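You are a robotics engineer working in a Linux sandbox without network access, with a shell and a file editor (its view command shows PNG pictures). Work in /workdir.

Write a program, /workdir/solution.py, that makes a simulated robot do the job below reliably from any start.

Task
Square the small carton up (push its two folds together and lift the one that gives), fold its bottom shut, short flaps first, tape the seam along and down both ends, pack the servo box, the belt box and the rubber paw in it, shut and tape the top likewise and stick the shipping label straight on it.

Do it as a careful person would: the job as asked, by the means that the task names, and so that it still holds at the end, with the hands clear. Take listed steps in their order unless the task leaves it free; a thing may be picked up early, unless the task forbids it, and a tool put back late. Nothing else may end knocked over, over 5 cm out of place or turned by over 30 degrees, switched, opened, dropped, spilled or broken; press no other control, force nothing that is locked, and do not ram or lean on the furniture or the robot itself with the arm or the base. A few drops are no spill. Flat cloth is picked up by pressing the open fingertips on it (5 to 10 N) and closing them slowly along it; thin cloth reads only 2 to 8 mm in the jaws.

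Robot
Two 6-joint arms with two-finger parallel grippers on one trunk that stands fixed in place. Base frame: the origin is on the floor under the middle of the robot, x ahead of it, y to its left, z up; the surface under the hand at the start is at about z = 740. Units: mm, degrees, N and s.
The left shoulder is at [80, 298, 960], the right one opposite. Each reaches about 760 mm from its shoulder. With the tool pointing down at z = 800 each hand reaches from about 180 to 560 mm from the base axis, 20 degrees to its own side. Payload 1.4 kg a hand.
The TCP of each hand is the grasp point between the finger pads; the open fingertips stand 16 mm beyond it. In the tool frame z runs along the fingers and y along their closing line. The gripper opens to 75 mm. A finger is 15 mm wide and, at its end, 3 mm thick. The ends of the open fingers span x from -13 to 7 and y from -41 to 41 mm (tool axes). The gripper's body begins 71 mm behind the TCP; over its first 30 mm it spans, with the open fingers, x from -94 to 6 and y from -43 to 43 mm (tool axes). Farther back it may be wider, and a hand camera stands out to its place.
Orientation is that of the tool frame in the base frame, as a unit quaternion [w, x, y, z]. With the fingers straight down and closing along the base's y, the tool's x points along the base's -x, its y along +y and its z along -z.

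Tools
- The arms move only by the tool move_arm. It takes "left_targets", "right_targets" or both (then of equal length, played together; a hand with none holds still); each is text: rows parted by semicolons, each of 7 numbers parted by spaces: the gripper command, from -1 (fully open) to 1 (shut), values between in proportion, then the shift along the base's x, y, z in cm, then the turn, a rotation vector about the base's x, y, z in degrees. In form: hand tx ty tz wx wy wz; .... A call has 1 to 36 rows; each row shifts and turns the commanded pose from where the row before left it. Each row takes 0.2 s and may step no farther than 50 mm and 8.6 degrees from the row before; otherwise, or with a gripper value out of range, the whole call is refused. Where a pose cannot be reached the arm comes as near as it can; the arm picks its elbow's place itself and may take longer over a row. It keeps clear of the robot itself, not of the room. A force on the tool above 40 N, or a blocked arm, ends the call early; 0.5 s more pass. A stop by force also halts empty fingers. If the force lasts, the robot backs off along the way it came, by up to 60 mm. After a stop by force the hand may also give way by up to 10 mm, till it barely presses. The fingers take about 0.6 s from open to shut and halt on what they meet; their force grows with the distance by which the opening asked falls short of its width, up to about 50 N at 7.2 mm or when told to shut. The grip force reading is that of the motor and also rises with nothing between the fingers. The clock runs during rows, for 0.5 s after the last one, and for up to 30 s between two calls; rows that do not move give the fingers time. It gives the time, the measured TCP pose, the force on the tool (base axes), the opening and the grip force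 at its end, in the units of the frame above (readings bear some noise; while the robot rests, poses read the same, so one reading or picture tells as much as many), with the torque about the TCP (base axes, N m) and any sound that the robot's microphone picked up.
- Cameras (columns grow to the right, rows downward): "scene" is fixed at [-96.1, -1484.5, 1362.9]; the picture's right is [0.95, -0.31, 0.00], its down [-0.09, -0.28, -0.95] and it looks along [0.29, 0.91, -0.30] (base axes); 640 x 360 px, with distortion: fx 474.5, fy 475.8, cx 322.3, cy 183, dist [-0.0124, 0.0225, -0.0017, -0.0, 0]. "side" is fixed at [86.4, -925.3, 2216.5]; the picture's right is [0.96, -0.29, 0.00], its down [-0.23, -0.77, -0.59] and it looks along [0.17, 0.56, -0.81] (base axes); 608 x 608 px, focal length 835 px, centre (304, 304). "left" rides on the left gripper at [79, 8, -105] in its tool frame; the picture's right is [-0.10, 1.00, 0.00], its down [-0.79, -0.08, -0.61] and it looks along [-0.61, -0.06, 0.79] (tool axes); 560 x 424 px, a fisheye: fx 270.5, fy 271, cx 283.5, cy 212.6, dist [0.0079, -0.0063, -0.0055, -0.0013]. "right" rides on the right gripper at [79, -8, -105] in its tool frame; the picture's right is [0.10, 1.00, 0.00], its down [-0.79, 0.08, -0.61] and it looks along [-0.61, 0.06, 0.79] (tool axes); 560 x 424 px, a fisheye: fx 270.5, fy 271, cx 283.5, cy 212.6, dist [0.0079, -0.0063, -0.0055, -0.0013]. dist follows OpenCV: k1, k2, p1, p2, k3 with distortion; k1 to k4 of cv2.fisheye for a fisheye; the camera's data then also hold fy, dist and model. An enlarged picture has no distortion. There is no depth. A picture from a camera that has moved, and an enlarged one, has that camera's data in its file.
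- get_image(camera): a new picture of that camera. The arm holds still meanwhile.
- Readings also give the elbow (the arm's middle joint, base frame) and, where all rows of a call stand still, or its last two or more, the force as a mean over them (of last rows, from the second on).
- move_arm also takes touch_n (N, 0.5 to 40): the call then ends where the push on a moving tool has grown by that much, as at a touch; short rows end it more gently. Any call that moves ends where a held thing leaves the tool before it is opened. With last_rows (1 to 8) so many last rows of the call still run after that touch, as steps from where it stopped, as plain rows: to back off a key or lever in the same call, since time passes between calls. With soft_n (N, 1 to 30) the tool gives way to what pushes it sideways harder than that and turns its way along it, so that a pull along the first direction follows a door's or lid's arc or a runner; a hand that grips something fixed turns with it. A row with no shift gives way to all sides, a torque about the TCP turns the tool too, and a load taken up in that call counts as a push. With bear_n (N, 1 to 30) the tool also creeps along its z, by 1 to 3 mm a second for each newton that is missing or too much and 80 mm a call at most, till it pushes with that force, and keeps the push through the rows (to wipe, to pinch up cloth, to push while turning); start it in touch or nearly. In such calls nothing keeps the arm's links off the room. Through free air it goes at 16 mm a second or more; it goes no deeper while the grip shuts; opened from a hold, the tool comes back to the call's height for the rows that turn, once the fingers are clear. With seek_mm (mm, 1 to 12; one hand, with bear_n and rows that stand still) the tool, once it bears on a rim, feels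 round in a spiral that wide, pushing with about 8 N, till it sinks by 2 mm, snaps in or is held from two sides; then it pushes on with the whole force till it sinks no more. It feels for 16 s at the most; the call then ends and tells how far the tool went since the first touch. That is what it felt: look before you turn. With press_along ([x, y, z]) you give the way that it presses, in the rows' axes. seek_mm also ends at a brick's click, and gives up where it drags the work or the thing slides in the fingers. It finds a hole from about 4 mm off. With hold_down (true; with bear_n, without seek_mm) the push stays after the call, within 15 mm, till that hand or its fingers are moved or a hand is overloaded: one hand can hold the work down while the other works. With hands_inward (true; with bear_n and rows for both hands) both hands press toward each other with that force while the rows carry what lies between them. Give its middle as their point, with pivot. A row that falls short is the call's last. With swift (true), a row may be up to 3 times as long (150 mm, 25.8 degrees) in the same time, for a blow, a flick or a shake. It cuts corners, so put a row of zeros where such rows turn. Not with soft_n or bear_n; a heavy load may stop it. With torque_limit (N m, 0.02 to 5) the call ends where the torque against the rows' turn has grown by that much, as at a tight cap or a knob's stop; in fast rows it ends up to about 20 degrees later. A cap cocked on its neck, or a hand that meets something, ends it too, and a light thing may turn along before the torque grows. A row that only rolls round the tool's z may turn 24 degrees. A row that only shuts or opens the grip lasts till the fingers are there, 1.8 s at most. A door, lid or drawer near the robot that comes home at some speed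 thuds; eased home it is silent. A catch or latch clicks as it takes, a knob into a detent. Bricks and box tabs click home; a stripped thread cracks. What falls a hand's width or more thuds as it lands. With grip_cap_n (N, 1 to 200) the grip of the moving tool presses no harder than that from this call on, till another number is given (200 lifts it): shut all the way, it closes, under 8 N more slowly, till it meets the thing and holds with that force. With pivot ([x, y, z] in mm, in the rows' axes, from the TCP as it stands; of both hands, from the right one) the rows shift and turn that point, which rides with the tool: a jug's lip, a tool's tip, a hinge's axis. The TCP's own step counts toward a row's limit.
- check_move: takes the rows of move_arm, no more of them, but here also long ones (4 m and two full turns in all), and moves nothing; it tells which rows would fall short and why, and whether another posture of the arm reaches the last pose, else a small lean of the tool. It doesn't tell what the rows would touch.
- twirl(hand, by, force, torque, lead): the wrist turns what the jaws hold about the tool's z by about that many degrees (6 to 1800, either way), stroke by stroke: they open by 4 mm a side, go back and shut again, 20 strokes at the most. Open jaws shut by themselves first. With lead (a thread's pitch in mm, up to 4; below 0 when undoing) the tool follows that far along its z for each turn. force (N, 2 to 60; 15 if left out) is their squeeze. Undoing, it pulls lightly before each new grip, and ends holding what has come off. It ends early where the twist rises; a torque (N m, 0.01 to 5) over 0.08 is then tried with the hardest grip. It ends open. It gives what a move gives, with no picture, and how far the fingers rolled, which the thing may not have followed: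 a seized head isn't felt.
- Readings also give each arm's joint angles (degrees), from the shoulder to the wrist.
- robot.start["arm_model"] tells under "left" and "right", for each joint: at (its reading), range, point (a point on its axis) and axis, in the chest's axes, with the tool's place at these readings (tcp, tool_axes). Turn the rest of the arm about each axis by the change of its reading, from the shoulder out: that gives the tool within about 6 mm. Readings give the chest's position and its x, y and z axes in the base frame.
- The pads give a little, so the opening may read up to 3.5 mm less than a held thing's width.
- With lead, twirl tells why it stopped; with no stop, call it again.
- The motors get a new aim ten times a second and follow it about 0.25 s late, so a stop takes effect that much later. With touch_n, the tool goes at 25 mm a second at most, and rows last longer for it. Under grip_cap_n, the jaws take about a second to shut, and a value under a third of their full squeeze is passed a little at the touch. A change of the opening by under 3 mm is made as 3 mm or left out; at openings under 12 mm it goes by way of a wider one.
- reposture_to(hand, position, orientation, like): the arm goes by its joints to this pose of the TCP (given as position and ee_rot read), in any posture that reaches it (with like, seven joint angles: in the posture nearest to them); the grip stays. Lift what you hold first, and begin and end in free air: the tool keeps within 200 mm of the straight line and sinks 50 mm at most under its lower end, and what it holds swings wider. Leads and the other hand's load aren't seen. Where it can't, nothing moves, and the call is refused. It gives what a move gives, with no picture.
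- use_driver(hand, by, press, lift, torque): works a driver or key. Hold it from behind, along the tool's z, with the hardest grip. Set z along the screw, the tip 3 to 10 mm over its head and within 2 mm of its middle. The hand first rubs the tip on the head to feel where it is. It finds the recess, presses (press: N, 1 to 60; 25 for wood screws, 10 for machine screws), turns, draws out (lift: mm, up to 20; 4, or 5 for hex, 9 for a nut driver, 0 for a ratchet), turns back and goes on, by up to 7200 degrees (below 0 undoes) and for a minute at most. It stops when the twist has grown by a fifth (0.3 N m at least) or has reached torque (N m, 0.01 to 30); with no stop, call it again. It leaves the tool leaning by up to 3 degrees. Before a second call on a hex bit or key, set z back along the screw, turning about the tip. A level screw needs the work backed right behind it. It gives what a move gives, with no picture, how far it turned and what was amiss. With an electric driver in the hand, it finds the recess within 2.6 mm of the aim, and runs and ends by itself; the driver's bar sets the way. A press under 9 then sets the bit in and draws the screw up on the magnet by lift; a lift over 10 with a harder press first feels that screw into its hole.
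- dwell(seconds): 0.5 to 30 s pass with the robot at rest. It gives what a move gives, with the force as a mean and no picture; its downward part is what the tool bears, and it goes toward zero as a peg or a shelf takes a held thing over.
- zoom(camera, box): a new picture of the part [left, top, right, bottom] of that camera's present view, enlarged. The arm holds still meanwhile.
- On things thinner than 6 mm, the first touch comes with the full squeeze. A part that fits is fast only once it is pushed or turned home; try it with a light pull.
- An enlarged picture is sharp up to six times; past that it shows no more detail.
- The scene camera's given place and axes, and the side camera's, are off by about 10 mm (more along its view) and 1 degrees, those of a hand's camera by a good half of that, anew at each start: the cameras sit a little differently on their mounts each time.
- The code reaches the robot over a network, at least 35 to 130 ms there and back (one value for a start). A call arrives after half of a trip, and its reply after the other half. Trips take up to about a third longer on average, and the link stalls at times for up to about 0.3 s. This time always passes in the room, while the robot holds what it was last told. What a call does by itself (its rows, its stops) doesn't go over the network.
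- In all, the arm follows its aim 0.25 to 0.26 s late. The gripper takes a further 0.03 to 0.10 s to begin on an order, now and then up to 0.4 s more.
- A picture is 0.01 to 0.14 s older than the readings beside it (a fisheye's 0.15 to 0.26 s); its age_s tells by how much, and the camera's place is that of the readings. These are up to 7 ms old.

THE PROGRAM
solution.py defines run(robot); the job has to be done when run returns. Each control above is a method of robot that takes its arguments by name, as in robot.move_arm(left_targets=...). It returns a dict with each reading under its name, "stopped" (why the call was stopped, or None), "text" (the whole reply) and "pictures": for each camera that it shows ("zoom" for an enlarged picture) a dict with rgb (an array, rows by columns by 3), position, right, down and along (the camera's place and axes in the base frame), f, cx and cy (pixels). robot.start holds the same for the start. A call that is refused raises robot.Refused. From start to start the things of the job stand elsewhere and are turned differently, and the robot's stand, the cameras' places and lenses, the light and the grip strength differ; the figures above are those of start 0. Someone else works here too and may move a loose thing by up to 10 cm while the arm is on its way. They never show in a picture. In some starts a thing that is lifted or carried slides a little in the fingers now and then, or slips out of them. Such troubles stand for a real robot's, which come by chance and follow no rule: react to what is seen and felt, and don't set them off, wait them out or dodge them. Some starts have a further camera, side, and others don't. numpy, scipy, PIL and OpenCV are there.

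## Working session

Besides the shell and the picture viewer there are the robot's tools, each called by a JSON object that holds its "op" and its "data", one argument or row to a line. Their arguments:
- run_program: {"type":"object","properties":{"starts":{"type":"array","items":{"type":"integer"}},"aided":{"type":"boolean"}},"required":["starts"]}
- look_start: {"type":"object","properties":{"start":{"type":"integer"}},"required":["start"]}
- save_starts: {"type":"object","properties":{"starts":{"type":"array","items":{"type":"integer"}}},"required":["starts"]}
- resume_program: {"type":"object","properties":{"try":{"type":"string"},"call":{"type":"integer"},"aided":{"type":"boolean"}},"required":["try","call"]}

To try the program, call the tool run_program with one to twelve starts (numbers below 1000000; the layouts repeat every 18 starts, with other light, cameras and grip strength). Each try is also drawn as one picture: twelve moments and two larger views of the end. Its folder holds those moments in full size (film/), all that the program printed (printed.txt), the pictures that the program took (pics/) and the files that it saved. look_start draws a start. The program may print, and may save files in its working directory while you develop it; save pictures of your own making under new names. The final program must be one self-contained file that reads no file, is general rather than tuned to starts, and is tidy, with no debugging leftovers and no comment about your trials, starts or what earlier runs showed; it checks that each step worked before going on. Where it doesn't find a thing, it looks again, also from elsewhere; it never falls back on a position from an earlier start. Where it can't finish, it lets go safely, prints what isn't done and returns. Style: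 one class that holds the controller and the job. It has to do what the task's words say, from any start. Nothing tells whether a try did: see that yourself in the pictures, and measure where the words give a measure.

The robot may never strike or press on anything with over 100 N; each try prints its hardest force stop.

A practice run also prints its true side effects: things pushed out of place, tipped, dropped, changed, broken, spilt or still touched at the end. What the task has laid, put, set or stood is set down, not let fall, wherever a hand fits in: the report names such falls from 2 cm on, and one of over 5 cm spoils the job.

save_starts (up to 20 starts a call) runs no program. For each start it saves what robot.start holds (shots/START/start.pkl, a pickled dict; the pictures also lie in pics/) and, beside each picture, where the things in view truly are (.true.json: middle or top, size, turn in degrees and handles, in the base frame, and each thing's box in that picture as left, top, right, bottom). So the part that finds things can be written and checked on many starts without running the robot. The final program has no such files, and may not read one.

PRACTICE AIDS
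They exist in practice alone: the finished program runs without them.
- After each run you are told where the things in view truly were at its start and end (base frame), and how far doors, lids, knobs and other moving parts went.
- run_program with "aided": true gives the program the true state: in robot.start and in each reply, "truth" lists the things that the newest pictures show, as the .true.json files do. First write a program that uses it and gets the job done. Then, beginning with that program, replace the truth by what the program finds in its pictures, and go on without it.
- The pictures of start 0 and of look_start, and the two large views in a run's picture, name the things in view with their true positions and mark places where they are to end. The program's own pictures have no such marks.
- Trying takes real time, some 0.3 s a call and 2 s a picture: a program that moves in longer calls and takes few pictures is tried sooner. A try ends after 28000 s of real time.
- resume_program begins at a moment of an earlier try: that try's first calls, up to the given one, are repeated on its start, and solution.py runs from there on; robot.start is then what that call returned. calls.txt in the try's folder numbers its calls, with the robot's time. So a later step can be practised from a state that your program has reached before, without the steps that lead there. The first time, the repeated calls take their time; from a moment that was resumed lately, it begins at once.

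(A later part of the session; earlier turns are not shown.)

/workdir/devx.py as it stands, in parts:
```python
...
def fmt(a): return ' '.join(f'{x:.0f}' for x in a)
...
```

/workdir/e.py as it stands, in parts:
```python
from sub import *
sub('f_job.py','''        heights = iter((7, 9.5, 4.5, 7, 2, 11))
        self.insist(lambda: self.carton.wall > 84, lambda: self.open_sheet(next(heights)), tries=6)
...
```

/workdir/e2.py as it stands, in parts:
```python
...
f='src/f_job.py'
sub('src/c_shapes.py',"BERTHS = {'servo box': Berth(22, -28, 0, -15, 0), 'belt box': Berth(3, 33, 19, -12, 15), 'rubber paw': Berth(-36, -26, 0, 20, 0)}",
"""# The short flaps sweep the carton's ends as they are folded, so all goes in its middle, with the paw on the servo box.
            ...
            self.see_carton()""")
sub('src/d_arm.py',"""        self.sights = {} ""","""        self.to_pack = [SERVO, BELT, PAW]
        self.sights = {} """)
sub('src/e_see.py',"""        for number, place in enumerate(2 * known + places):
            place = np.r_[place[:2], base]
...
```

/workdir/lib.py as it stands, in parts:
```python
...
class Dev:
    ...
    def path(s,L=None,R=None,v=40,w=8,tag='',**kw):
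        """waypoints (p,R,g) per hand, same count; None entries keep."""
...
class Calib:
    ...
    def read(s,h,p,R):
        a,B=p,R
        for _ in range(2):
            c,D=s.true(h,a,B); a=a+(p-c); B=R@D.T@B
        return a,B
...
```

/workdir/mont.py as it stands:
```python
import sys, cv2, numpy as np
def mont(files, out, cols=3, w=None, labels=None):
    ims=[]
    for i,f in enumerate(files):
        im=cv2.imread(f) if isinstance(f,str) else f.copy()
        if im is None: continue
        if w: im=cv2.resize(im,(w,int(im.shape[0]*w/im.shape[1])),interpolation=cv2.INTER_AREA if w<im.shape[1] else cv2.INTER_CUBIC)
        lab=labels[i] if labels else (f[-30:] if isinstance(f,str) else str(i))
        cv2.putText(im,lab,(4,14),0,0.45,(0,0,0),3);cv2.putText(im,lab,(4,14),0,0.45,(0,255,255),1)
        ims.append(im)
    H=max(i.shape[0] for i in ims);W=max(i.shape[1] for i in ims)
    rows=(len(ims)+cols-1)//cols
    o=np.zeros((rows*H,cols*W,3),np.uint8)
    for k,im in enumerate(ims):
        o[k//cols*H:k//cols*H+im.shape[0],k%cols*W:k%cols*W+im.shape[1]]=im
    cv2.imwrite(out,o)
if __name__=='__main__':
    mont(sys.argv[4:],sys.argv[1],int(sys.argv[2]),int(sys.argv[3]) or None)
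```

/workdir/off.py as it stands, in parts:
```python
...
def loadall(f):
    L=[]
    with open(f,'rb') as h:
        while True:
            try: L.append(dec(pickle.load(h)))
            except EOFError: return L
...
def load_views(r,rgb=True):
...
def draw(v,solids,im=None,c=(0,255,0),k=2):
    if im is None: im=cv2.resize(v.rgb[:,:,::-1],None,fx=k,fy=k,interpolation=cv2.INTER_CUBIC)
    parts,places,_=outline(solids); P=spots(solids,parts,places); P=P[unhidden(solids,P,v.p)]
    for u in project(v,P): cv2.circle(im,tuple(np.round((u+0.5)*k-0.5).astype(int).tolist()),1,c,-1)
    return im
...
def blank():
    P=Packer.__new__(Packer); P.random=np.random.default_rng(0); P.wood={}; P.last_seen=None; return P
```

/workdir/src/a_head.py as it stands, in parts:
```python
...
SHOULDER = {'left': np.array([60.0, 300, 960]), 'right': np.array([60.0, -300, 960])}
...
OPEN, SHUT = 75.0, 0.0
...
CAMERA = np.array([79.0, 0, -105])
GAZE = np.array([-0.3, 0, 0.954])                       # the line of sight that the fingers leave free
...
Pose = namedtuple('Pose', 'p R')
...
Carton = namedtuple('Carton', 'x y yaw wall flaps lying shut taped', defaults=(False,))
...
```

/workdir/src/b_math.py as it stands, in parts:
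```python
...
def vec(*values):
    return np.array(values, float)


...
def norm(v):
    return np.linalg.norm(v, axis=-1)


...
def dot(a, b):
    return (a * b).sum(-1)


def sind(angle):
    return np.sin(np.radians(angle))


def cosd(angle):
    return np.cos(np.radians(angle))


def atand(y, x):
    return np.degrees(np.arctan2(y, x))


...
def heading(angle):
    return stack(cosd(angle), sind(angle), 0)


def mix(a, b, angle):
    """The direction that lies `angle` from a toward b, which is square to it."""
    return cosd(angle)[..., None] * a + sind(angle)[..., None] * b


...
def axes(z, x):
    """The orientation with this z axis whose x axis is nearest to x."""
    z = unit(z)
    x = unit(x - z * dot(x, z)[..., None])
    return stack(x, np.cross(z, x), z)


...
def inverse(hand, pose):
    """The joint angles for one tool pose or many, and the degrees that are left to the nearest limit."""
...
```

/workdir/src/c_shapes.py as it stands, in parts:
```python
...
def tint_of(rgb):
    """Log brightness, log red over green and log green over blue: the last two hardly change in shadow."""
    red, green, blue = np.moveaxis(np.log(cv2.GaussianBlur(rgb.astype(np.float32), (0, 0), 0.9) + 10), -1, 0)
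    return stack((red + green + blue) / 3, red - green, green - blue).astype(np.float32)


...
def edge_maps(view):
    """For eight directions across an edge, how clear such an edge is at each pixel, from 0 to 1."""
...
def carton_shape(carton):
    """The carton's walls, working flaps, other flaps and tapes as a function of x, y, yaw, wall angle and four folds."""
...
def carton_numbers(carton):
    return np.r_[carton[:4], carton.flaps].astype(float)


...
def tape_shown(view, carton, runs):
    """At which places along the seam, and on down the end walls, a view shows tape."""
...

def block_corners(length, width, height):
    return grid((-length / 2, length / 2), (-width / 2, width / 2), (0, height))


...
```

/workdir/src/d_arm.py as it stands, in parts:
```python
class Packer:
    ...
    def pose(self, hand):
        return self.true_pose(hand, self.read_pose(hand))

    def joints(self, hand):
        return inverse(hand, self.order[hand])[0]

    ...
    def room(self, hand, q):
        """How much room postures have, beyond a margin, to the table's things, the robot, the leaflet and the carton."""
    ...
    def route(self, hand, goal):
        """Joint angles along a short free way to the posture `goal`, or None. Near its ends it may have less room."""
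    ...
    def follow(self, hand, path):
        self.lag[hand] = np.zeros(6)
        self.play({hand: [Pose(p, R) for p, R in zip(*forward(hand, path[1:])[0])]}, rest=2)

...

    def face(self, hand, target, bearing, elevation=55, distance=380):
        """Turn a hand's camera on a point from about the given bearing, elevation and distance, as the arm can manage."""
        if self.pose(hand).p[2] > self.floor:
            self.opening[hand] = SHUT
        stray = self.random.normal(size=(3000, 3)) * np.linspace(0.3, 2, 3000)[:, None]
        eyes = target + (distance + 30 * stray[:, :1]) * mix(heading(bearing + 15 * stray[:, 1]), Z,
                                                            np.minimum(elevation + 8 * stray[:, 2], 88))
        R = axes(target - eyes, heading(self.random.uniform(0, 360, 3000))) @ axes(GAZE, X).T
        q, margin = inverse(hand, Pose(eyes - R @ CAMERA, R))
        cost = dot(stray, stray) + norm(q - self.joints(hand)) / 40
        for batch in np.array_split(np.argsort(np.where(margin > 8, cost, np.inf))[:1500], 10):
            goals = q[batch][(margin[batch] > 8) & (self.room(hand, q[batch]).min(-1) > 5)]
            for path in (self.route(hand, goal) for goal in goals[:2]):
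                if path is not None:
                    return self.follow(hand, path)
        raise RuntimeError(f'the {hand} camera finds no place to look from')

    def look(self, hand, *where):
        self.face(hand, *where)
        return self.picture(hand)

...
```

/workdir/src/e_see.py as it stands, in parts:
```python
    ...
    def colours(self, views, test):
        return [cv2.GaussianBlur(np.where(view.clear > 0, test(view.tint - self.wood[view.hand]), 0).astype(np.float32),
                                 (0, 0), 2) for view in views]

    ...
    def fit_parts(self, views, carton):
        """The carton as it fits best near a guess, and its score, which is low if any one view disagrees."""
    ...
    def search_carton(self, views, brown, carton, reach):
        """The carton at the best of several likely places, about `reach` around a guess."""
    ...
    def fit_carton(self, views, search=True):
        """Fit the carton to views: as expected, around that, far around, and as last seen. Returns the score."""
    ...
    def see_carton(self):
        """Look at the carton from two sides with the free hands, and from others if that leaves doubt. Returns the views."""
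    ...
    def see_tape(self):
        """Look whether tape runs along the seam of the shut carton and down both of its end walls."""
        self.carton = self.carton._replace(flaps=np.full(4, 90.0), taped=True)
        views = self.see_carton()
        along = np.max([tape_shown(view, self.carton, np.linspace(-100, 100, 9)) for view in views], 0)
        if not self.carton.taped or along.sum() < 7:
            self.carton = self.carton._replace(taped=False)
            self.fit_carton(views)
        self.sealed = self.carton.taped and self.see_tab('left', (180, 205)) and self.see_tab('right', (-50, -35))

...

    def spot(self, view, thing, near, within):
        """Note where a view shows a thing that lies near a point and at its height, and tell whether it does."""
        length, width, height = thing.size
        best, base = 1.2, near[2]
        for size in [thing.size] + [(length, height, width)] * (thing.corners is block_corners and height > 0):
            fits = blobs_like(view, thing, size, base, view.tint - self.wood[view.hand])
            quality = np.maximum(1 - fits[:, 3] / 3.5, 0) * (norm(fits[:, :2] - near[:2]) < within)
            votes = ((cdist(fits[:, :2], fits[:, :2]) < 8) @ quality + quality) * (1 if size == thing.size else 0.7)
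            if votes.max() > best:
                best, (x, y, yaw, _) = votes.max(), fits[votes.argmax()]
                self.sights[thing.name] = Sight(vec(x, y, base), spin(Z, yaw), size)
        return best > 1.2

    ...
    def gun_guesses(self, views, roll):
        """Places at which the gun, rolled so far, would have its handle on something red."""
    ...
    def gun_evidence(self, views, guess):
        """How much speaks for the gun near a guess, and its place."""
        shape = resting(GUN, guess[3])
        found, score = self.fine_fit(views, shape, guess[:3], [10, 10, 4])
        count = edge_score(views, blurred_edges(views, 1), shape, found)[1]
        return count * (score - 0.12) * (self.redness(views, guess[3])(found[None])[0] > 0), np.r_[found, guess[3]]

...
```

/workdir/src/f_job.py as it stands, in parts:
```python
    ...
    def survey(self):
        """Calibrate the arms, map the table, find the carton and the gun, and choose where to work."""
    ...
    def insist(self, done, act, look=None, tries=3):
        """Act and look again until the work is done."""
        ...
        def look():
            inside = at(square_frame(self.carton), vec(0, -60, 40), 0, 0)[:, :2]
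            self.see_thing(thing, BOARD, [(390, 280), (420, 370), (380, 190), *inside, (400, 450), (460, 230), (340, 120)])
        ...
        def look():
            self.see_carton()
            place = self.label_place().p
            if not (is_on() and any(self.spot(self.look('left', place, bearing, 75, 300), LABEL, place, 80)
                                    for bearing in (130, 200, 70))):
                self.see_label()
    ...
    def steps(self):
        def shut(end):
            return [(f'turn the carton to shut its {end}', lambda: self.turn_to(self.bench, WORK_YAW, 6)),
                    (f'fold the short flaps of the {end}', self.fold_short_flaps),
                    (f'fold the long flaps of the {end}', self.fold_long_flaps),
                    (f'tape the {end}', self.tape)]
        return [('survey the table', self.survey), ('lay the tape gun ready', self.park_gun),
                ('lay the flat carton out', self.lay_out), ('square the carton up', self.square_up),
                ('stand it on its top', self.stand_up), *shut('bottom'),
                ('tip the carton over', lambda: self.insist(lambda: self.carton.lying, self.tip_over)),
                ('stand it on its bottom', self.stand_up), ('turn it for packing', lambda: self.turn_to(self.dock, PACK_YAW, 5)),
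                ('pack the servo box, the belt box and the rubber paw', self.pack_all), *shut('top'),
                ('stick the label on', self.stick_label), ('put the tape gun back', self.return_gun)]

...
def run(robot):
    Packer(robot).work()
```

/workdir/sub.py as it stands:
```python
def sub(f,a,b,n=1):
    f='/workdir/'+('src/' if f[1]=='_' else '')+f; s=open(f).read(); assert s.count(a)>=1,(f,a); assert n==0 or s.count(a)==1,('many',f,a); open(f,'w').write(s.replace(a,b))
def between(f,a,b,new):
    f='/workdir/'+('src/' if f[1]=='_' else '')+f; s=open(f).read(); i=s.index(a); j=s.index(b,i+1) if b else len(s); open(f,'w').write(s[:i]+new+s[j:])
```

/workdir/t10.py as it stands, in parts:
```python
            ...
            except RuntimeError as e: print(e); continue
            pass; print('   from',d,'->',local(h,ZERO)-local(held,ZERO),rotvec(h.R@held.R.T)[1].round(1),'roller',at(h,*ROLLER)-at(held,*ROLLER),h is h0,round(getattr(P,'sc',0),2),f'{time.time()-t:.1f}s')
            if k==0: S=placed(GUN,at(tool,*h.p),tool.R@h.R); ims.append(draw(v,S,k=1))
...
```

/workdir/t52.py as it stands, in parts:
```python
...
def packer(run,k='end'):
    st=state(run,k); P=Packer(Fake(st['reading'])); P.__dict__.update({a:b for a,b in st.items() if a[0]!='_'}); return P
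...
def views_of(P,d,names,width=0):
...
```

```bash
cd /workdir && cat > t55.py <<'EOF'
exec(open('off.py').read())
import collections
S=collections.defaultdict(list)
for d in sorted(glob.glob('runs/08[3-9]*')+glob.glob('runs/09*')):
    if not os.path.exists(d+'/fits.pk'): continue
    for f in loadall(d+'/fits.pk'):
        S[(f['tag'],bool(f['after'].lying),bool(f['after'].taped))].append(f['score'])
for k,v in S.items(): print(k,len(v),np.round(np.percentile(v,(0,5,25,50,100)),2))
EOF
python3 - <<'EOF'
import subprocess
print(subprocess.run(['python3','t55.py'],capture_output=True,text=True,cwd='/workdir').stdout)
EOF
```

```text
('survey the table', True, False) 71 [0.2 0.2 0.3 0.3 0.3]
('lay the flat carton out', True, False) 138 [0.2 0.2 0.3 0.3 0.3]
('square the carton up', True, False) 188 [0.1 0.1 0.3 0.3 0.4]
('stand it on its top', True, False) 53 [0.2 0.2 0.3 0.3 0.3]
('stand it on its top', False, False) 53 [0.2 0.2 0.2 0.3 0.3]
('turn the carton to shut its bottom', False, False) 56 [0.2 0.2 0.2 0.3 0.3]
('fold the short flaps of the bottom', False, False) 159 [0.2 0.2 0.3 0.3 0.4]
('fold the long flaps of the bottom', False, False) 160 [0.2 0.3 0.3 0.3 0.4]
('tape the bottom', False, False) 68 [0.2 0.3 0.3 0.3 0.4]
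('tape the bottom', False, True) 69 [0.2 0.3 0.3 0.3 0.4]
('tip the carton over', False, True) 54 [0.2 0.2 0.3 0.3 0.4]
('tip the carton over', True, False) 53 [0.1 0.3 0.3 0.3 0.4]
('stand it on its bottom', False, False) 52 [0.2 0.2 0.3 0.3 0.3]
('turn it for packing', False, False) 50 [0.2 0.3 0.3 0.3 0.3]
('pack the servo box, the belt box and the rubber paw', False, False) 151 [0.2 0.2 0.2 0.3 0.3]
('turn the carton to shut its top', False, False) 50 [0.2 0.2 0.2 0.2 0.3]
('fold the short flaps of the top', False, False) 150 [0.2 0.3 0.3 0.3 0.4]
('fold the long flaps of the top', False, False) 151 [0.3 0.3 0.3 0.3 0.4]
('tape the top', False, False) 74 [0.3 0.3 0.3 0.4 0.5]
('tape the top', False, True) 62 [0.3 0.3 0.3 0.4 0.4]
('stick the label on', False, True) 98 [0.3 0.3 0.3 0.4 0.5]
```

```bash
cd /workdir && cat > t55.py <<'EOF'
exec(open('off.py').read())
np.set_printoptions(precision=3)
rows=[]
for d in sorted(glob.glob('runs/08[6-9]*')+glob.glob('runs/09[013]*')):
    if not os.path.exists(d+'/fits.pk'): continue
    F=[f for f in loadall(d+'/fits.pk') if f['tag']=='tip the carton over']
    if len(F)<2 or not F[-1]['after'].lying: continue
    r=os.path.basename(d); V={v.n:v for v in load_views(r,rgb=False)}
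    f=F[-1]; views=[V[n] for n in f['views']]
    for v in views: v.rgb=cv2.imread(v.file)[:,:,::-1].copy(); v.clear=cv2.imdecode(v.clear,0); v.tint=tint_of(v.rgb)
    P=blank(); P.wood=f['wood']; P.carton=f['before']; P.last_seen=None
    brown=P.colours(views,looks_brown)
    for view,image in zip(views,brown): view.edges={0:np.array(edge_maps(view))*cv2.dilate(np.float32(image>0),np.ones((7,7)))}
    t=time.time(); other,s=P.fit_parts(views,P.search_carton(views,brown,F[-2]['after'],60))
    sh=[tape_shown(v,other,np.linspace(-100,100,9)).sum() for v in views]
    print(r,f"lying {f['score']:.2f} standing {s:.2f} tape {sh}",fmt(carton_numbers(other)[:4]),f'{time.time()-t:.1f}s',flush=True)
EOF
python3 t55.py
```

```text
086_start100 lying 0.33 standing 0.16 tape [np.int64(0), np.int64(0)] 420 -45 -53 96 8.2s
086_start74 lying 0.33 standing 0.17 tape [np.int64(0), np.int64(0)] 418 -122 -51 95 5.4s
086_start80 lying 0.30 standing 0.17 tape [np.int64(0), np.int64(0)] 417 -58 -53 95 6.0s
086_start85 lying 0.32 standing 0.15 tape [np.int64(0), np.int64(1)] 419 -85 -44 91 5.1s
086_start86 lying 0.30 standing 0.16 tape [np.int64(0), np.int64(0)] 447 -87 -46 90 7.9s
086_start93 lying 0.31 standing 0.17 tape [np.int64(0), np.int64(0)] 425 -94 -46 90 6.8s
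086_start97 lying 0.30 standing 0.15 tape [np.int64(0), np.int64(0)] 423 -59 -52 96 6.5s
086_start99 lying 0.31 standing 0.15 tape [np.int64(1), np.int64(1)] 427 -51 -46 90 9.0s
087_start101 lying 0.33 standing 0.17 tape [np.int64(0), np.int64(1)] 433 -93 -47 91 6.6s
087_start103 lying 0.30 standing 0.17 tape [np.int64(0), np.int64(1)] 421 -64 -52 98 7.1s
087_start69 lying 0.31 standing 0.17 tape [np.int64(0), np.int64(0)] 418 -60 -51 96 7.6s
087_start85 lying 0.33 standing 0.18 tape [np.int64(0), np.int64(0)] 430 -58 -47 93 8.3s
087_start86 lying 0.29 standing 0.15 tape [np.int64(1), np.int64(0)] 447 -84 -45 89 6.9s
087_start87 lying 0.33 standing 0.18 tape [np.int64(1), np.int64(1)] 419 -87 -51 96 7.1s
087_start93 lying 0.33 standing 0.17 tape [np.int64(0), np.int64(0)] 429 -109 -50 96 5.7s
089_start102 lying 0.23 standing 0.14 tape [np.int64(0), np.int64(0)] 424 -57 -52 95 7.3s
089_start106 lying 0.36 standing 0.17 tape [np.int64(0), np.int64(0)] 426 -46 -45 90 8.4s
089_start107 lying 0.29 standing 0.18 tape [np.int64(1), np.int64(1)] 442 -47 -46 90 7.6s
089_start108 lying 0.31 standing 0.16 tape [np.int64(1), np.int64(0)] 454 -46 -42 90 6.1s
089_start109 lying 0.34 standing 0.15 tape [np.int64(0), np.int64(1)] 427 -82 -46 90 5.6s
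089_start110 lying 0.29 standing 0.16 tape [np.int64(0), np.int64(0)] 419 -108 -53 96 5.9s
089_start112 lying 0.30 standing 0.16 tape [np.int64(0), np.int64(0)] 433 -56 -45 91 7.8s
089_start113 lying 0.31 standing 0.16 tape [np.int64(0), np.int64(0)] 425 -54 -47 91 7.7s
089_start114 lying 0.31 standing 0.16 tape [np.int64(0), np.int64(0)] 418 -57 -53 96 7.3s
089_start115 lying 0.31 standing 0.17 tape [np.int64(1), np.int64(1)] 433 -52 -45 89 7.1s
093_start120 lying 0.28 standing 0.15 tape [np.int64(1), np.int64(0)] 417 -67 -43 89 7.3s
093_start121 lying 0.30 standing 0.16 tape [np.int64(0), np.int64(1)] 426 -53 -48 92 6.1s
```

```bash
cd /workdir && cat > t56.py <<'EOF'
from t52 import *
P=packer('093_start120','9'); d='runs/092_start120'; ims=[]
V=views_of(P,d,['423_left','424_right']); P.carton=Carton(425,-70,-44,88,np.full(4,90.),False,False,True); print(P.fit_carton(V)); standing=P.carton
V=views_of(P,d,['445_left','446_right'])
for seed in range(5):
    P.random=np.random.default_rng(seed)
    P.carton=Carton(458,-31,-44,92,np.zeros(4),True,True); P.last_seen=standing
    sc=P.fit_carton(V); print('first',round(sc,3),fmt(carton_numbers(P.carton)),P.carton[5:])
    other,s=P.fit_parts(V,P.search_carton(V,P.colours(V,looks_brown),standing,60))
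    print('  standing',round(s,3),fmt(carton_numbers(other)),[tape_shown(v,other,np.linspace(-100,100,9)).sum() for v in V])
for v in V: ims.append(draw(v,carton_shape(other)(carton_numbers(other)),k=1.5))
mont(ims,'v/a.png',2)
EOF
python3 t56.py
```

```text
0.22986489215879952
first 0.225 440 -15 -34 85 -0 6 7 5 (True, True, False)
  standing 0.237 421 -43 -35 89 90 90 90 90 [np.int64(9), np.int64(7)]
first 0.222 444 -19 -34 89 -9 10 8 5 (True, True, False)
  standing 0.239 421 -43 -35 89 90 90 90 90 [np.int64(9), np.int64(7)]
first 0.22 446 -20 -34 91 -10 10 6 5 (True, True, False)
  standing 0.237 421 -43 -35 89 90 90 90 90 [np.int64(9), np.int64(7)]
first 0.226 445 -20 -34 90 -8 11 8 6 (True, True, False)
  standing 0.236 421 -43 -35 89 90 90 90 90 [np.int64(9), np.int64(7)]
first 0.224 443 -18 -34 88 -4 9 7 5 (True, True, False)
  standing 0.237 421 -43 -35 89 90 90 90 90 [np.int64(9), np.int64(7)]
```

View /workdir/v/a.png

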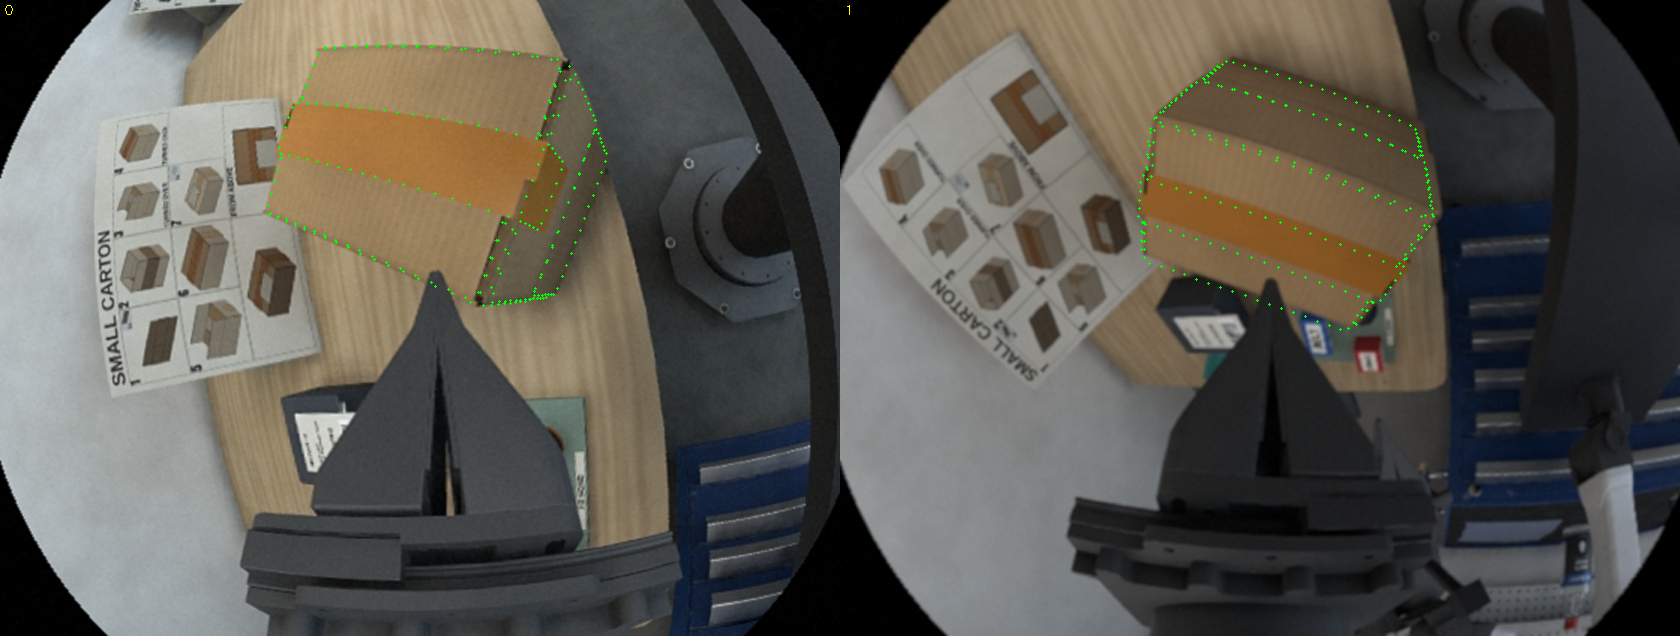

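```bash
cd /workdir && grep -n "see_tipped\|along = np.max" src/*.py; grep -A4 "== 9" runs/093_start120/notes.txt; python3 - <<'EOF'
from sub import *
sub('e_see.py','''        along = np.max([tape_shown(view, self.carton, np.linspace(-100, 100, 9)) for view in views], 0)
        if not self.carton.taped or along.sum() < 7:
''','''        if not (self.carton.taped and seam_is_taped(views, self.carton)):
''')
sub('e_see.py','''    def spot(self, view, thing, near, within):''','''    def see_tipped(self):
        """Look at the carton that was to be tipped over. If it still stands, the tape along its top gives it away."""
        standing, views = self.last_seen, self.see_carton()
        if self.carton.lying:
            standing = self.fit_parts(views, self.search_carton(views, self.colours(views, looks_brown), standing, 60))[0]
            if seam_is_taped(views, standing):
                self.carton = self.last_seen = standing

    def spot(self, view, thing, near, within):''')
sub('c_shapes.py','''def block_corners(length, width, height):''','''def seam_is_taped(views, carton):
    return np.max([tape_shown(view, carton, np.linspace(-100, 100, 9)) for view in views], 0).sum() >= 7


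def block_corners(length, width, height):''')
sub('f_job.py','''self.insist(lambda: self.carton.lying, self.tip_over))''','''self.insist(lambda: self.carton.lying, self.tip_over, self.see_tipped))''')
EOF
awk 'length>130' src/*.py; grep -n "see_tipped" src/*.py
```

```text
src/e_see.py:149:        along = np.max([tape_shown(view, self.carton, np.linspace(-100, 100, 9)) for view in views], 0)
== 9 tip the carton over call 451 t 1051.4 cpu 172
468   carton 0.21 guess 425 -70 -44 87 90 90 90 90 fit 422 -68 -43 88 90 90 90 90 true 430 -74 -43 88 99 98 90 90 z 864 13.1s
488   carton 0.28 guess 458 -31 -44 92 0 0 0 0 fit 460 -28 -44 91 -1 -4 -5 6 true 472 -33 -45 92 0 -0 1 0 z 895 3.4s
489 s9 wall 88 b 98 97 90 90 t 0 0 0 1 [470.0, -31.0, 895.0] -45.0 180
== 10 stand it on its bottom call 489 t 1139.3 cpu 190
        stages += [(260 * cosd(angle) - 155, 260 * sind(angle) + 25 * cosd(angle), 28 + angle / 2) for angle in range(70, -1, -14)]
src/e_see.py:164:    def see_tipped(self):
src/f_job.py:804:                ('tip the carton over', lambda: self.insist(lambda: self.carton.lying, self.tip_over, self.see_tipped)),
```

```bash
cd /workdir && grep -v "^ *File\|^Traceback" runs/093_start120/notes.txt | cut -c1-170 | head -70; python3 - <<'EOF'
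exec(open('/workdir/off.py').read())
for d in sorted(glob.glob('runs/089*')+glob.glob('runs/093*')):
    F=loadall(d+'/fits.pk'); s=loadall(d+'/survey.pk')[0]
    print(os.path.basename(d), round(np.median([f['score'] for f in F]),2), len(s['points']), s['errors']['left'], s['errors']['right'])
EOF
```

```text
== 0 survey the table call 0 t 0.0 cpu 1
bench [425. -70.] gun [ 518.8 -416.2   -2.8    0. ] carton 496 -142 -89
42   gun True 514 -420 -5 0 ([521.0, -422.0, 769.0], -6.0, 0)
46   carton 0.29 guess 496 -142 -89 2 0 0 0 0 fit 491 -144 -90 2 0 0 0 0 true 504 -150 -90 2 0 -0 0 0 z 742 3.6s
48 s0 wall 2 b 0 0 0 0 t 0 0 0 0 [504.0, -74.0, 742.0] -90.0 0
== 1 lay the tape gun ready call 48 t 142.1 cpu 33
50   gun True 516 -419 -5 0 ([521.0, -422.0, 769.0], -6.0, 0)
64   gun True 390 -590 29 0 ([391.0, -590.0, 769.0], 28.0, 0)
65 s1 wall 2 b 0 0 0 0 t 0 0 0 0 [504.0, -74.0, 742.0] -90.0 0
== 2 lay the flat carton out call 65 t 179.4 cpu 37
79   carton 0.26 guess 440 -115 -78 2 0 0 0 0 fit 446 -110 -78 2 0 0 0 0 true 459 -117 -78 2 0 0 0 0 z 742 3.6s
80 s2 wall 2 b 0 0 0 0 t 0 0 0 0 [443.0, -43.0, 742.0] -78.0 0
== 3 square the carton up call 80 t 212.9 cpu 42
96   carton 0.33 guess 443 -96 -78 35 0 0 0 0 fit 456 -99 -77 28 -3 0 -3 -2 true 463 -103 -78 29 0 0 -0 0 z 742 0.4s
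104   carton 0.28 guess 431 -39 -78 88 0 0 0 0 fit 438 -26 -76 90 -1 -2 -1 1 true 449 -36 -77 90 0 0 -0 0 z 742 3.5s
105 s3 wall 90 b 0 0 0 0 t 0 0 0 0 [449.0, -35.0, 742.0] -77.0 0
== 4 stand it on its top call 105 t 269.3 cpu 47
121   carton 0.28 guess 420 -65 -48 90 -1 -2 -1 1 fit 421 -66 -48 89 -0 -4 -1 4 true 433 -71 -49 90 0 0 0 0 z 742 2.6s
135   carton 0.27 guess 417 -82 -150 89 -0 -4 -1 4 fit 401 -69 -143 83 -3 1 0 -1 true 410 -73 -144 83 0 -1 0 0 z 864 7.4s
136 s4 wall 83 b 0 -1 0 0 t 0 0 1 0 [373.0, -6.0, 864.0] -144.0 90
== 5 turn the carton to shut its bottom call 136 t 336.0 cpu 58
150   carton 0.22 guess 425 -70 -36 83 -3 1 0 -1 fit 423 -76 -35 84 0 -1 7 -4 true 440 -74 -38 84 0 1 0 0 z 864 42.8s
151 s5 wall 84 b 0 1 0 0 t 0 0 1 1 [387.0, -129.0, 864.0] -38.0 90
== 6 fold the short flaps of the bottom call 151 t 370.3 cpu 102
180   carton 0.24 guess 423 -76 -35 84 48 -1 -5 -5 fit 422 -83 -45 94 58 -0 -1 -2 true 434 -82 -45 92 53 2 -6 -2 z 864 12.6s
201   carton 0.25 guess 422 -83 -45 94 58 48 -1 -2 fit 420 -83 -49 95 57 47 -4 -4 true 433 -85 -48 92 53 50 -6 -2 z 864 6.6s
225   carton 0.26 guess 420 -83 -49 95 98 98 -4 -4 fit 417 -85 -46 87 100 101 -4 -4 true 429 -86 -48 90 100 98 -6 -2 z 864 6.1s
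226 s6 wall 90 b 100 98 -6 -2 t 0 0 2 0 [372.0, -138.0, 864.0] -48.0 90
== 7 fold the long flaps of the bottom call 226 t 569.8 cpu 129
242   carton 0.25 guess 425 -70 -33 87 100 101 -4 -4 fit 426 -69 -34 90 100 100 -5 -7 true 436 -70 -33 89 100 98 -6 -2 z 864 4.4s
264   carton 0.32 guess 426 -69 -34 90 100 100 -5 48 fit 423 -73 -32 87 97 98 2 50 true 433 -80 -33 87 99 98 2 51 z 864 5.2s
287   carton 0.34 guess 423 -73 -32 87 97 98 48 50 fit 422 -74 -31 87 96 97 50 49 true 432 -80 -32 87 99 98 50 51 z 864 2.9s
288 s7 wall 87 b 99 98 50 51 t 0 0 2 1 [388.0, -143.0, 864.0] -32.0 90
== 8 tape the bottom call 288 t 700.8 cpu 143
300   carton 0.30 guess 422 -74 -31 87 90 90 90 90 fit 422 -72 -31 88 91 92 90 90 true 433 -78 -32 87 99 98 90 90 z 864 2.7s
302   gun True 396 -593 29 0 ([391.0, -590.0, 769.0], 28.0, 0)
313   in hand [10.8  0.   1.7] [ 0.  -0.7  0. ] False
362   gun True 408 -585 29 0 ([405.0, -586.0, 769.0], 29.0, 0)
366   carton 0.31 guess 422 -72 -31 88 90 90 90 90 fit 421 -69 -30 87 90 90 90 90 true 432 -75 -31 87 99 98 90 90 z 864 2.0s
366   carton 0.31 guess 421 -69 -30 87 90 90 90 90 fit 421 -70 -30 87 92 89 89 89 true 432 -75 -31 87 99 98 90 90 z 864 2.3s
366   tape seen False False
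379   carton 0.27 guess 421 -70 -30 87 90 90 90 90 fit 430 -65 -31 84 86 89 88 74 true 437 -70 -32 88 99 98 90 90 z 864 6.8s
381   gun True 409 -588 29 0 ([405.0, -586.0, 769.0], 29.0, 0)
391   in hand [ 1.8  0.  -2.2] [ 0.  -3.6  0. ] False
442   gun True 416 -583 29 0 ([412.0, -583.0, 769.0], 28.0, 0)
446   carton 0.37 guess 430 -65 -31 84 90 90 90 90 fit 430 -58 -28 87 90 90 90 90 true 441 -63 -29 88 99 98 90 90 z 864 1.1s
450   tape seen True True
451 s8 wall 88 b 99 98 90 90 t 0 0 0 2 [401.0, -129.0, 864.0] -29.0 90
== 9 tip the carton over call 451 t 1051.4 cpu 172
468   carton 0.21 guess 425 -70 -44 87 90 90 90 90 fit 422 -68 -43 88 90 90 90 90 true 430 -74 -43 88 99 98 90 90 z 864 13.1s
488   carton 0.28 guess 458 -31 -44 92 0 0 0 0 fit 460 -28 -44 91 -1 -4 -5 6 true 472 -33 -45 92 0 -0 1 0 z 895 3.4s
489 s9 wall 88 b 98 97 90 90 t 0 0 0 1 [470.0, -31.0, 895.0] -45.0 180
== 10 stand it on its bottom call 489 t 1139.3 cpu 190
503   carton 0.28 guess 417 -82 -132 91 -1 -4 -5 6 fit 412 -84 -133 92 -2 -0 2 -1 true 423 -87 -134 92 0 -0 1 1 z 790 4.8s
504 s10 wall 88 b 96 95 90 90 t 0 0 1 1 [480.0, -138.0, 790.0] -134.0 90
end call 504 t 1172.1 cpu 195
089_start102 0.25 802 [ 0.4 -0.1 -1.5  3.1  2.4 -4.7  4.9 -2.7 -0.9  0.7 -0.2  0.3] [ 1.6 -0.  -1.5  1.5  2.2 -0.8 -2.   0.5  8.  -0.7  0.1 -0.3]
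089_start106 0.33 873 [-0.7 -0.2 -0.3  4.2 -0.7 -2.3 -7.6  1.3  2.2 -0.  -0.4  0.1] [ 1.3 -0.2 -0.7  3.2  2.3 -0.3  0.5 -0.8  1.6 -0.4  0.1 -0.1]
089_start107 0.31 733 [ 0.2 -0.7 -0.1 -3.3 -1.6 -1.3 -7.8  4.   5.3 -0.3 -0.2  0. ] [-0.4 -0.7 -0.1 -2.   0.2  0.4  3.4 -3.4 -0.9 -0.4 -0.2  0.1]
089_start108 0.32 1030 [ 0.8 -0.2 -0.5  1.3  2.5 -0.4 -3.3 -3.5  5.4 -0.1 -0.3  0.1] [ 0.4 -0.4 -0.2  0.6  0.2  2.2  8.5  4.  -3.2 -0.1  0.1  0. ]
089_start109 0.31 897 [ 0.9 -0.3 -0.8  0.7  3.  -0.8 -0.8  5.2 -1.2  0.1 -0.   0. ] [ 0.7 -0.2 -0.8  0.1  0.6  0.7  3.5  3.2  9.3 -0.1  0.1 -0.1]
089_start110 0.28 1093 [-1.8 -0.6  0.3  1.4 -0.8  1.4 -2.9  0.6  2.7  0.1  0.3 -0.1] [  2.   -0.7   0.   -2.6   0.4   0.7   7.5   1.8 -11.8  -0.4  -0.    0. ]
089_start112 0.31 640 [ 2.5 -0.3 -1.1 -3.2 -1.5  1.   7.4 -1.4 -2.9 -0.8  0.2 -0.1] [-2.  -0.7  0.4  1.7  1.8  0.2  1.4 -4.2  5.  -0.1 -0.2  0.1]
089_start113 0.32 1027 [ 1.  -0.9  0.5 -0.7 -1.7 -0.9  2.4 -0.9  2.7 -0.2 -0.1  0. ] [-2.4 -0.1  0.3  3.1 -3.5  0.9 -3.6 -5.4  1.3 -0.2  0.5  0.1]
089_start114 0.29 725 [-1.7 -0.1 -0.3  2.1 -1.4 -0.1 -3.7  5.7  6.1 -0.9  0.2 -0.1] [ 2.  -0.6 -0.2 -2.   0.9 -1.8 -1.4  7.5  4.4 -0.2  0.1 -0.2]
089_start115 0.31 918 [-0.8 -0.4 -0.   1.9  0.8 -0.1 -2.  -0.7 -1.9 -0.2 -0.5 -0. ] [ 1.8 -0.8  0.3 -1.7  1.   2.  -0.8 -4.4 -6.1  0.3  0.5  0. ]
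093_start120 0.28 676 [ 0.5 -0.2 -0.8  2.6  2.3 -3.8 -6.6 -2.5 11.1  0.4 -0.   0.3] [ 1.7 -0.  -1.2  1.4  2.3 -1.2  4.6 -1.9 -5.2  0.1  0.3 -0.4]
093_start121 0.26 848 [ 4.2 -0.1 -1.3 -2.1  2.4  1.3 -9.9  8.6 10.9  0.2  0.3  0.4] [-2.8  0.1 -0.2  5.5  1.5  0.3 -4.8  2.9  6.2 -0.6  0.7 -0.1]
```

```bash
cd /workdir && python3 - <<'EOF'
from sub import *
between('d_arm.py','    def face(self, hand, target','    def look(self, hand','''    def way_to_view(self, hand, target, bearing, elevation, distance):
        """A route to where a hand's camera faces a point from about this bearing, elevation and distance, or None."""
        stray = self.random.normal(size=(3000, 3)) * np.linspace(0.3, 2, 3000)[:, None]
        eyes = target + (distance + 30 * stray[:, :1]) * mix(heading(bearing + 15 * stray[:, 1]), Z,
                                                            np.minimum(elevation + 8 * stray[:, 2], 88))
        R = axes(target - eyes, heading(self.random.uniform(0, 360, 3000))) @ axes(GAZE, X).T
        q, margin = inverse(hand, Pose(eyes - R @ CAMERA, R))
        cost = dot(stray, stray) + norm(q - self.joints(hand)) / 40
        for batch in np.array_split(np.argsort(np.where(margin > 8, cost, np.inf))[:1500], 10):
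            goals = q[batch][(margin[batch] > 8) & (self.room(hand, q[batch]).min(-1) > 5)]
            for path in (self.route(hand, goal) for goal in goals[:2]):
                if path is not None:
                    return path
        return None

    def face(self, hand, target, bearing, elevation=55, distance=380):
        """Turn a hand's camera on a point from the side that is asked for, or else from the side of its own shoulder."""
        if self.pose(hand).p[2] > self.floor:
            self.opening[hand] = SHUT
        x, y, _ = SHOULDER[hand] - target
        for side in ((bearing, elevation), (atand(y, x), 50)):
            path = self.way_to_view(hand, target, *side, distance)
            if path is not None:
                return self.follow(hand, path)
        raise RuntimeError(f'the {hand} camera finds no place to look from')

''')
sub('f_job.py','''        stages += [(260 * cosd(angle) - 155, 260 * sind(angle) + 25 * cosd(angle), 28 + angle / 2) for angle in range(70, -1, -14)]
''','''        stages += [(260 * cosd(rise) - 155, 260 * sind(rise) + 25 * cosd(rise), 28 + rise / 2) for rise in range(70, -1, -14)]
''')
EOF
awk 'length>130' src/*.py; cat dry.py | head -60; cat s.py
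```

```text
"""dry.py [bench x y] : the whole job on a mock robot with perfect tracking; prints the least gaps per step"""
exec(open('/workdir/off.py').read())
class Mock:
    class Refused(Exception): pass
    def __init__(s): s.start=pickle.load(open('/workdir/shots/0/start.pkl','rb')); s.n=0; s.rows=0
    def move_arm(s,**k):
        s.n+=1; s.rows+=2.5+len(next(v for a,v in k.items() if a.endswith('targets')).split(';')); return {'stopped':None,'text':'','heard':'rip'}
    def dwell(s,seconds): s.rows+=seconds*5; return {}
class Dry(Packer):
    def __init__(s,base=None):
        s.virtual=None; super().__init__(Mock()); s.virtual=dict(s.order); s.stats={}; s.expect=OPEN; s.expect_hand=None; s.trace=[]
    def read_pose(s,h): return super().read_pose(h) if s.virtual is None else s.virtual[h]
    def width(s,h): return s.opening[h] or (s.expect if len(s.load[h]) or s.expect_hand==h else 0)
    def grip(s,h,o,**k):
        s.opening[h]=o; f=sys._getframe(1).f_code.co_name
        s.expect={'take_gun':22,'carry':2.6,'take_item':41,'take_label':0.4}.get(f,o); s.expect_hand=h; return s.expect
    def check(s):
        S={h:s.spheres(h,inverse(h,s.virtual[h])[0]) for h in HANDS}
        L=s.load; s.load={h:() for h in HANDS}; S0={h:s.spheres(h,inverse(h,s.virtual[h])[0]) for h in HANDS}; s.load=L; S1=S
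        g={'arms':(cdist(S['left'][0],S['right'][0])-S['left'][1][:,None]-S['right'][1]).min()}
        S=S1
        for h in HANDS:
            g[h[0]+'beam']=box_gap(TRUNK[0],*S[h]); g[h[0]+'leaf']=box_gap(s.leaflet,*S[h]); g[h[0]+'lim']=inverse(h,s.order[h])[1]
        for k,v in g.items(): s.stats[k]=min(s.stats.get(k,999),v)
    def play(s,paths,*a,**k):
        super().play(paths,*a,**k)
        if sys._getframe(1).f_code.co_name=='follow': s.virtual.update({h:p[-1] for h,p in paths.items()})
    def drive(s,step=12,swing=5,gain=0.5,turn_gain=0.0,**aims):
        aims={h:a if isinstance(a,list) else [a] for h,a in aims.items()}
        for row in zip(*aims.values()):
            s.play({h:[s.command(h,a)[0]] for h,a in zip(aims,row)},step,swing); s.robot.n-=1; s.robot.rows-=2.5
            mine={}
            for h,a in zip(aims,row):
                c=s.order[h]; ideal=s.as_read(h,loaded(h,Pose(a.p-a.R@a.tip,a.R),a.p,a.force,a.moment)) if inverse(h,Pose(a.p-a.R@a.tip,a.R))[1]>-3 else s.as_read(h,Pose(a.p-a.R@a.tip,a.R))
                lean=rotvec(c.R@ideal.R.T); R=turned(lean)@a.R; mine[h[0]+'lean']=-norm(lean)
                s.virtual[h]=s.as_read(h,Pose(a.p-R@a.tip,R)); s.busy[h]=a.force.any() or len(s.load[h])>0
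            old=s.stats; s.stats=mine; s.check(); s.trace.append((sys._getframe(1).f_code.co_name,{h:(a.p.round(),inverse(h,s.order[h])[0].round()) for h,a in zip(aims,row)},s.stats)); s.stats={k:min(old.get(k,999),mine.get(k,999)) for k in {*old,*mine}}
        s.robot.n+=1; s.robot.rows+=2.5
        return {h:ZERO for h in aims}
    def picture(s,h,**k): s.stats['pics']=s.stats.get('pics',0)+1; return None
    def fit_carton(s,*a,**k): return 1
    def fit_gun(s,*a,**k): return True
    def fit_parts(s,v,c,*a,**k): return c,1
    def gun_in_hand(s,h): return h
    def insist(s,done,act,look=None,tries=3):
        for _ in range(tries):
            if done(): return
            act(); (look or s.see_carton)()
        assert done()
exec(open('/workdir/dryx.py').read())
def setup(bench,near=None,leaf=None,gun=(450,-450,0,0)):
    P=Dry(); near=near or bench[0]-170; leaf=leaf or near+385; cells=stack(MAP_X[:,None],MAP_Y,TABLE)
    P.edge_room=np.minimum(cells[...,0]-near,cells[...,1]+650).astype(np.float32); P.free_room=np.minimum(leaf-cells[...,0],bench[1]+190-cells[...,1]).astype(np.float32)
    R=axes(mix(-X,Z,36),Y); P.leaflet=Box(vec(leaf,bench[1],TABLE)+R@vec(0,np.sign(R[2,1])*130,-50),R,vec(280,230,50)); P.bench=vec(*bench); P.dock=P.bench+(-45,22); P.gun=vec(*gun); P.floor=TABLE+90
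    P.carton=FLAT._replace(x=near+200,y=bench[1]-60,yaw=-110); P.opening={h:SHUT for h in HANDS}; P.travel(left=HOME,right=HOME); prepare(P); return P
def flag(st): return ' '.join(f'{k} {v:.0f}' for k,v in st.items() if v<{'arms':5,'beam':12,'leaf':20,'lean':-1.5,'lim':-1,'start':8}.get(k if k=='arms' else k[1:],-99))
def go(P,verbose=True,show=()):
    bad=[]
    for i,(name,step) in enumerate(P.steps()):
        if i==0: continue
"""s.py RUN : one summary per start"""
exec(open('/workdir/off.py').read())
for d in sorted(glob.glob(f'/workdir/runs/{sys.argv[1]}*')):
    N=open(d+'/notes.txt').read().split('\n') if os.path.exists(d+'/notes.txt') else []
    print('==',os.path.basename(d),[l for l in N if l.startswith('end call')], 'tapes',[l.split()[-1][0] for l in N if 'tape seen' in l])
    for l in N:
        if 'TROUBLE' in l: print('   ',l[:190])
    P=open(d+'/printed.txt').read().strip().split('\n'); print('   ',P[-1][:130])
    if os.path.exists(d+'/calls.pk'):
        L=[(c['n'],c['tag'][:10],re.findall(r'the (\w)\w+ (\w+) leant on [^,]*, up to (\d+)',c['reply'].get('text',''))) for c in loadall(d+'/calls.pk')]; L=[f"{n}:{t}:{''.join(m[0][0]+m[0][1][:2]+m[0][2])}" for n,t,m in L if m]
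        if L: print('    leant',*L[:8],len(L))
```

```bash
cd /workdir && cat > t57.py <<'EOF'
"""regression: are normal guns ever fitted as rolled?"""
exec(open('off.py').read())
n=0
for d in sorted(glob.glob('runs/089*')+glob.glob('runs/087*')):
    r=os.path.basename(d); V=load_views(r,rgb=False); F=loadall(d+'/fits.pk'); N={}
    for l in open(d+'/notes.txt'):
        w=l.split()
        if len(w)>3 and w[1]=='gun' and w[2]=='True': N[int(w[0])]=vec(*map(float,w[3:7]))
    out=[]
    for v in V:
        if v.n in N and v.hand=='right' and v.p[2]>1030:
            v.rgb=cv2.imread(v.file)[:,:,::-1].copy(); v.clear=cv2.imdecode(v.clear,0); v.tint=tint_of(v.rgb)
            P=blank(); P.wood=F[0]['wood']; P.gun=N[v.n]
            e0=P.gun_evidence([v],N[v.n])[0]; e1=max(P.gun_evidence([v],g)[0] for g in P.gun_guesses([v],180))
            out.append(f'{N[v.n][3]:.0f}:{e0:.0f}/{e1:.0f}'); del v.rgb,v.tint; v.edges={}
    print(r,*out,flush=True)
EOF
timeout 560 python3 t57.py
```

```text
087_start101 0:43/10 0:46/23 0:49/12 0:23/12 0:41/3 0:43/1
087_start102 0:50/9 0:43/12 0:41/13
087_start103 0:41/10 0:45/21 0:55/28 0:53/13 0:51/8
087_start69 0:43/23 0:42/21 0:41/5 0:42/7 0:40/1 0:44/5
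087_start85 0:39/11 0:42/12 0:51/14 0:51/14 0:49/5
087_start86 0:41/2 0:42/23 0:23/12 0:40/24 0:44/12 0:49/14 0:45/11 0:43/26 0:46/9 0:41/6 0:42/7 0:40/10 0:42/3
087_start87 0:47/24 0:48/13 0:48/11 0:45/10 0:47/7
087_start93 0:45/6 0:44/11 0:43/8 0:8/8 0:41/7 0:46/23 0:44/9 0:44/9 0:47/6
089_start102 0:43/3 0:44/13 0:37/6 0:41/13 0:52/9
089_start106 0:43/14 0:44/12 0:40/3 0:39/6 0:48/11
089_start107 0:48/9 0:45/13 0:43/7 0:43/7 0:49/10
089_start108 0:49/25 0:48/27 0:47/11 0:47/12 0:50/10
089_start109 0:50/6 0:51/13 0:45/11 0:44/6 0:52/8
089_start110 0:48/7 0:46/12 0:39/0 0:42/5 0:44/6
089_start112 0:46/9 0:46/12 0:48/14 0:46/9 0:45/2
089_start113 0:47/11 0:43/23 0:40/9 0:41/9 0:41/10 0:46/22
089_start114 0:50/13 0:45/23 0:40/9 0:39/1 0:48/10
089_start115 0:52/9 0:48/13 0:44/2 0:43/5 0:51/6
```

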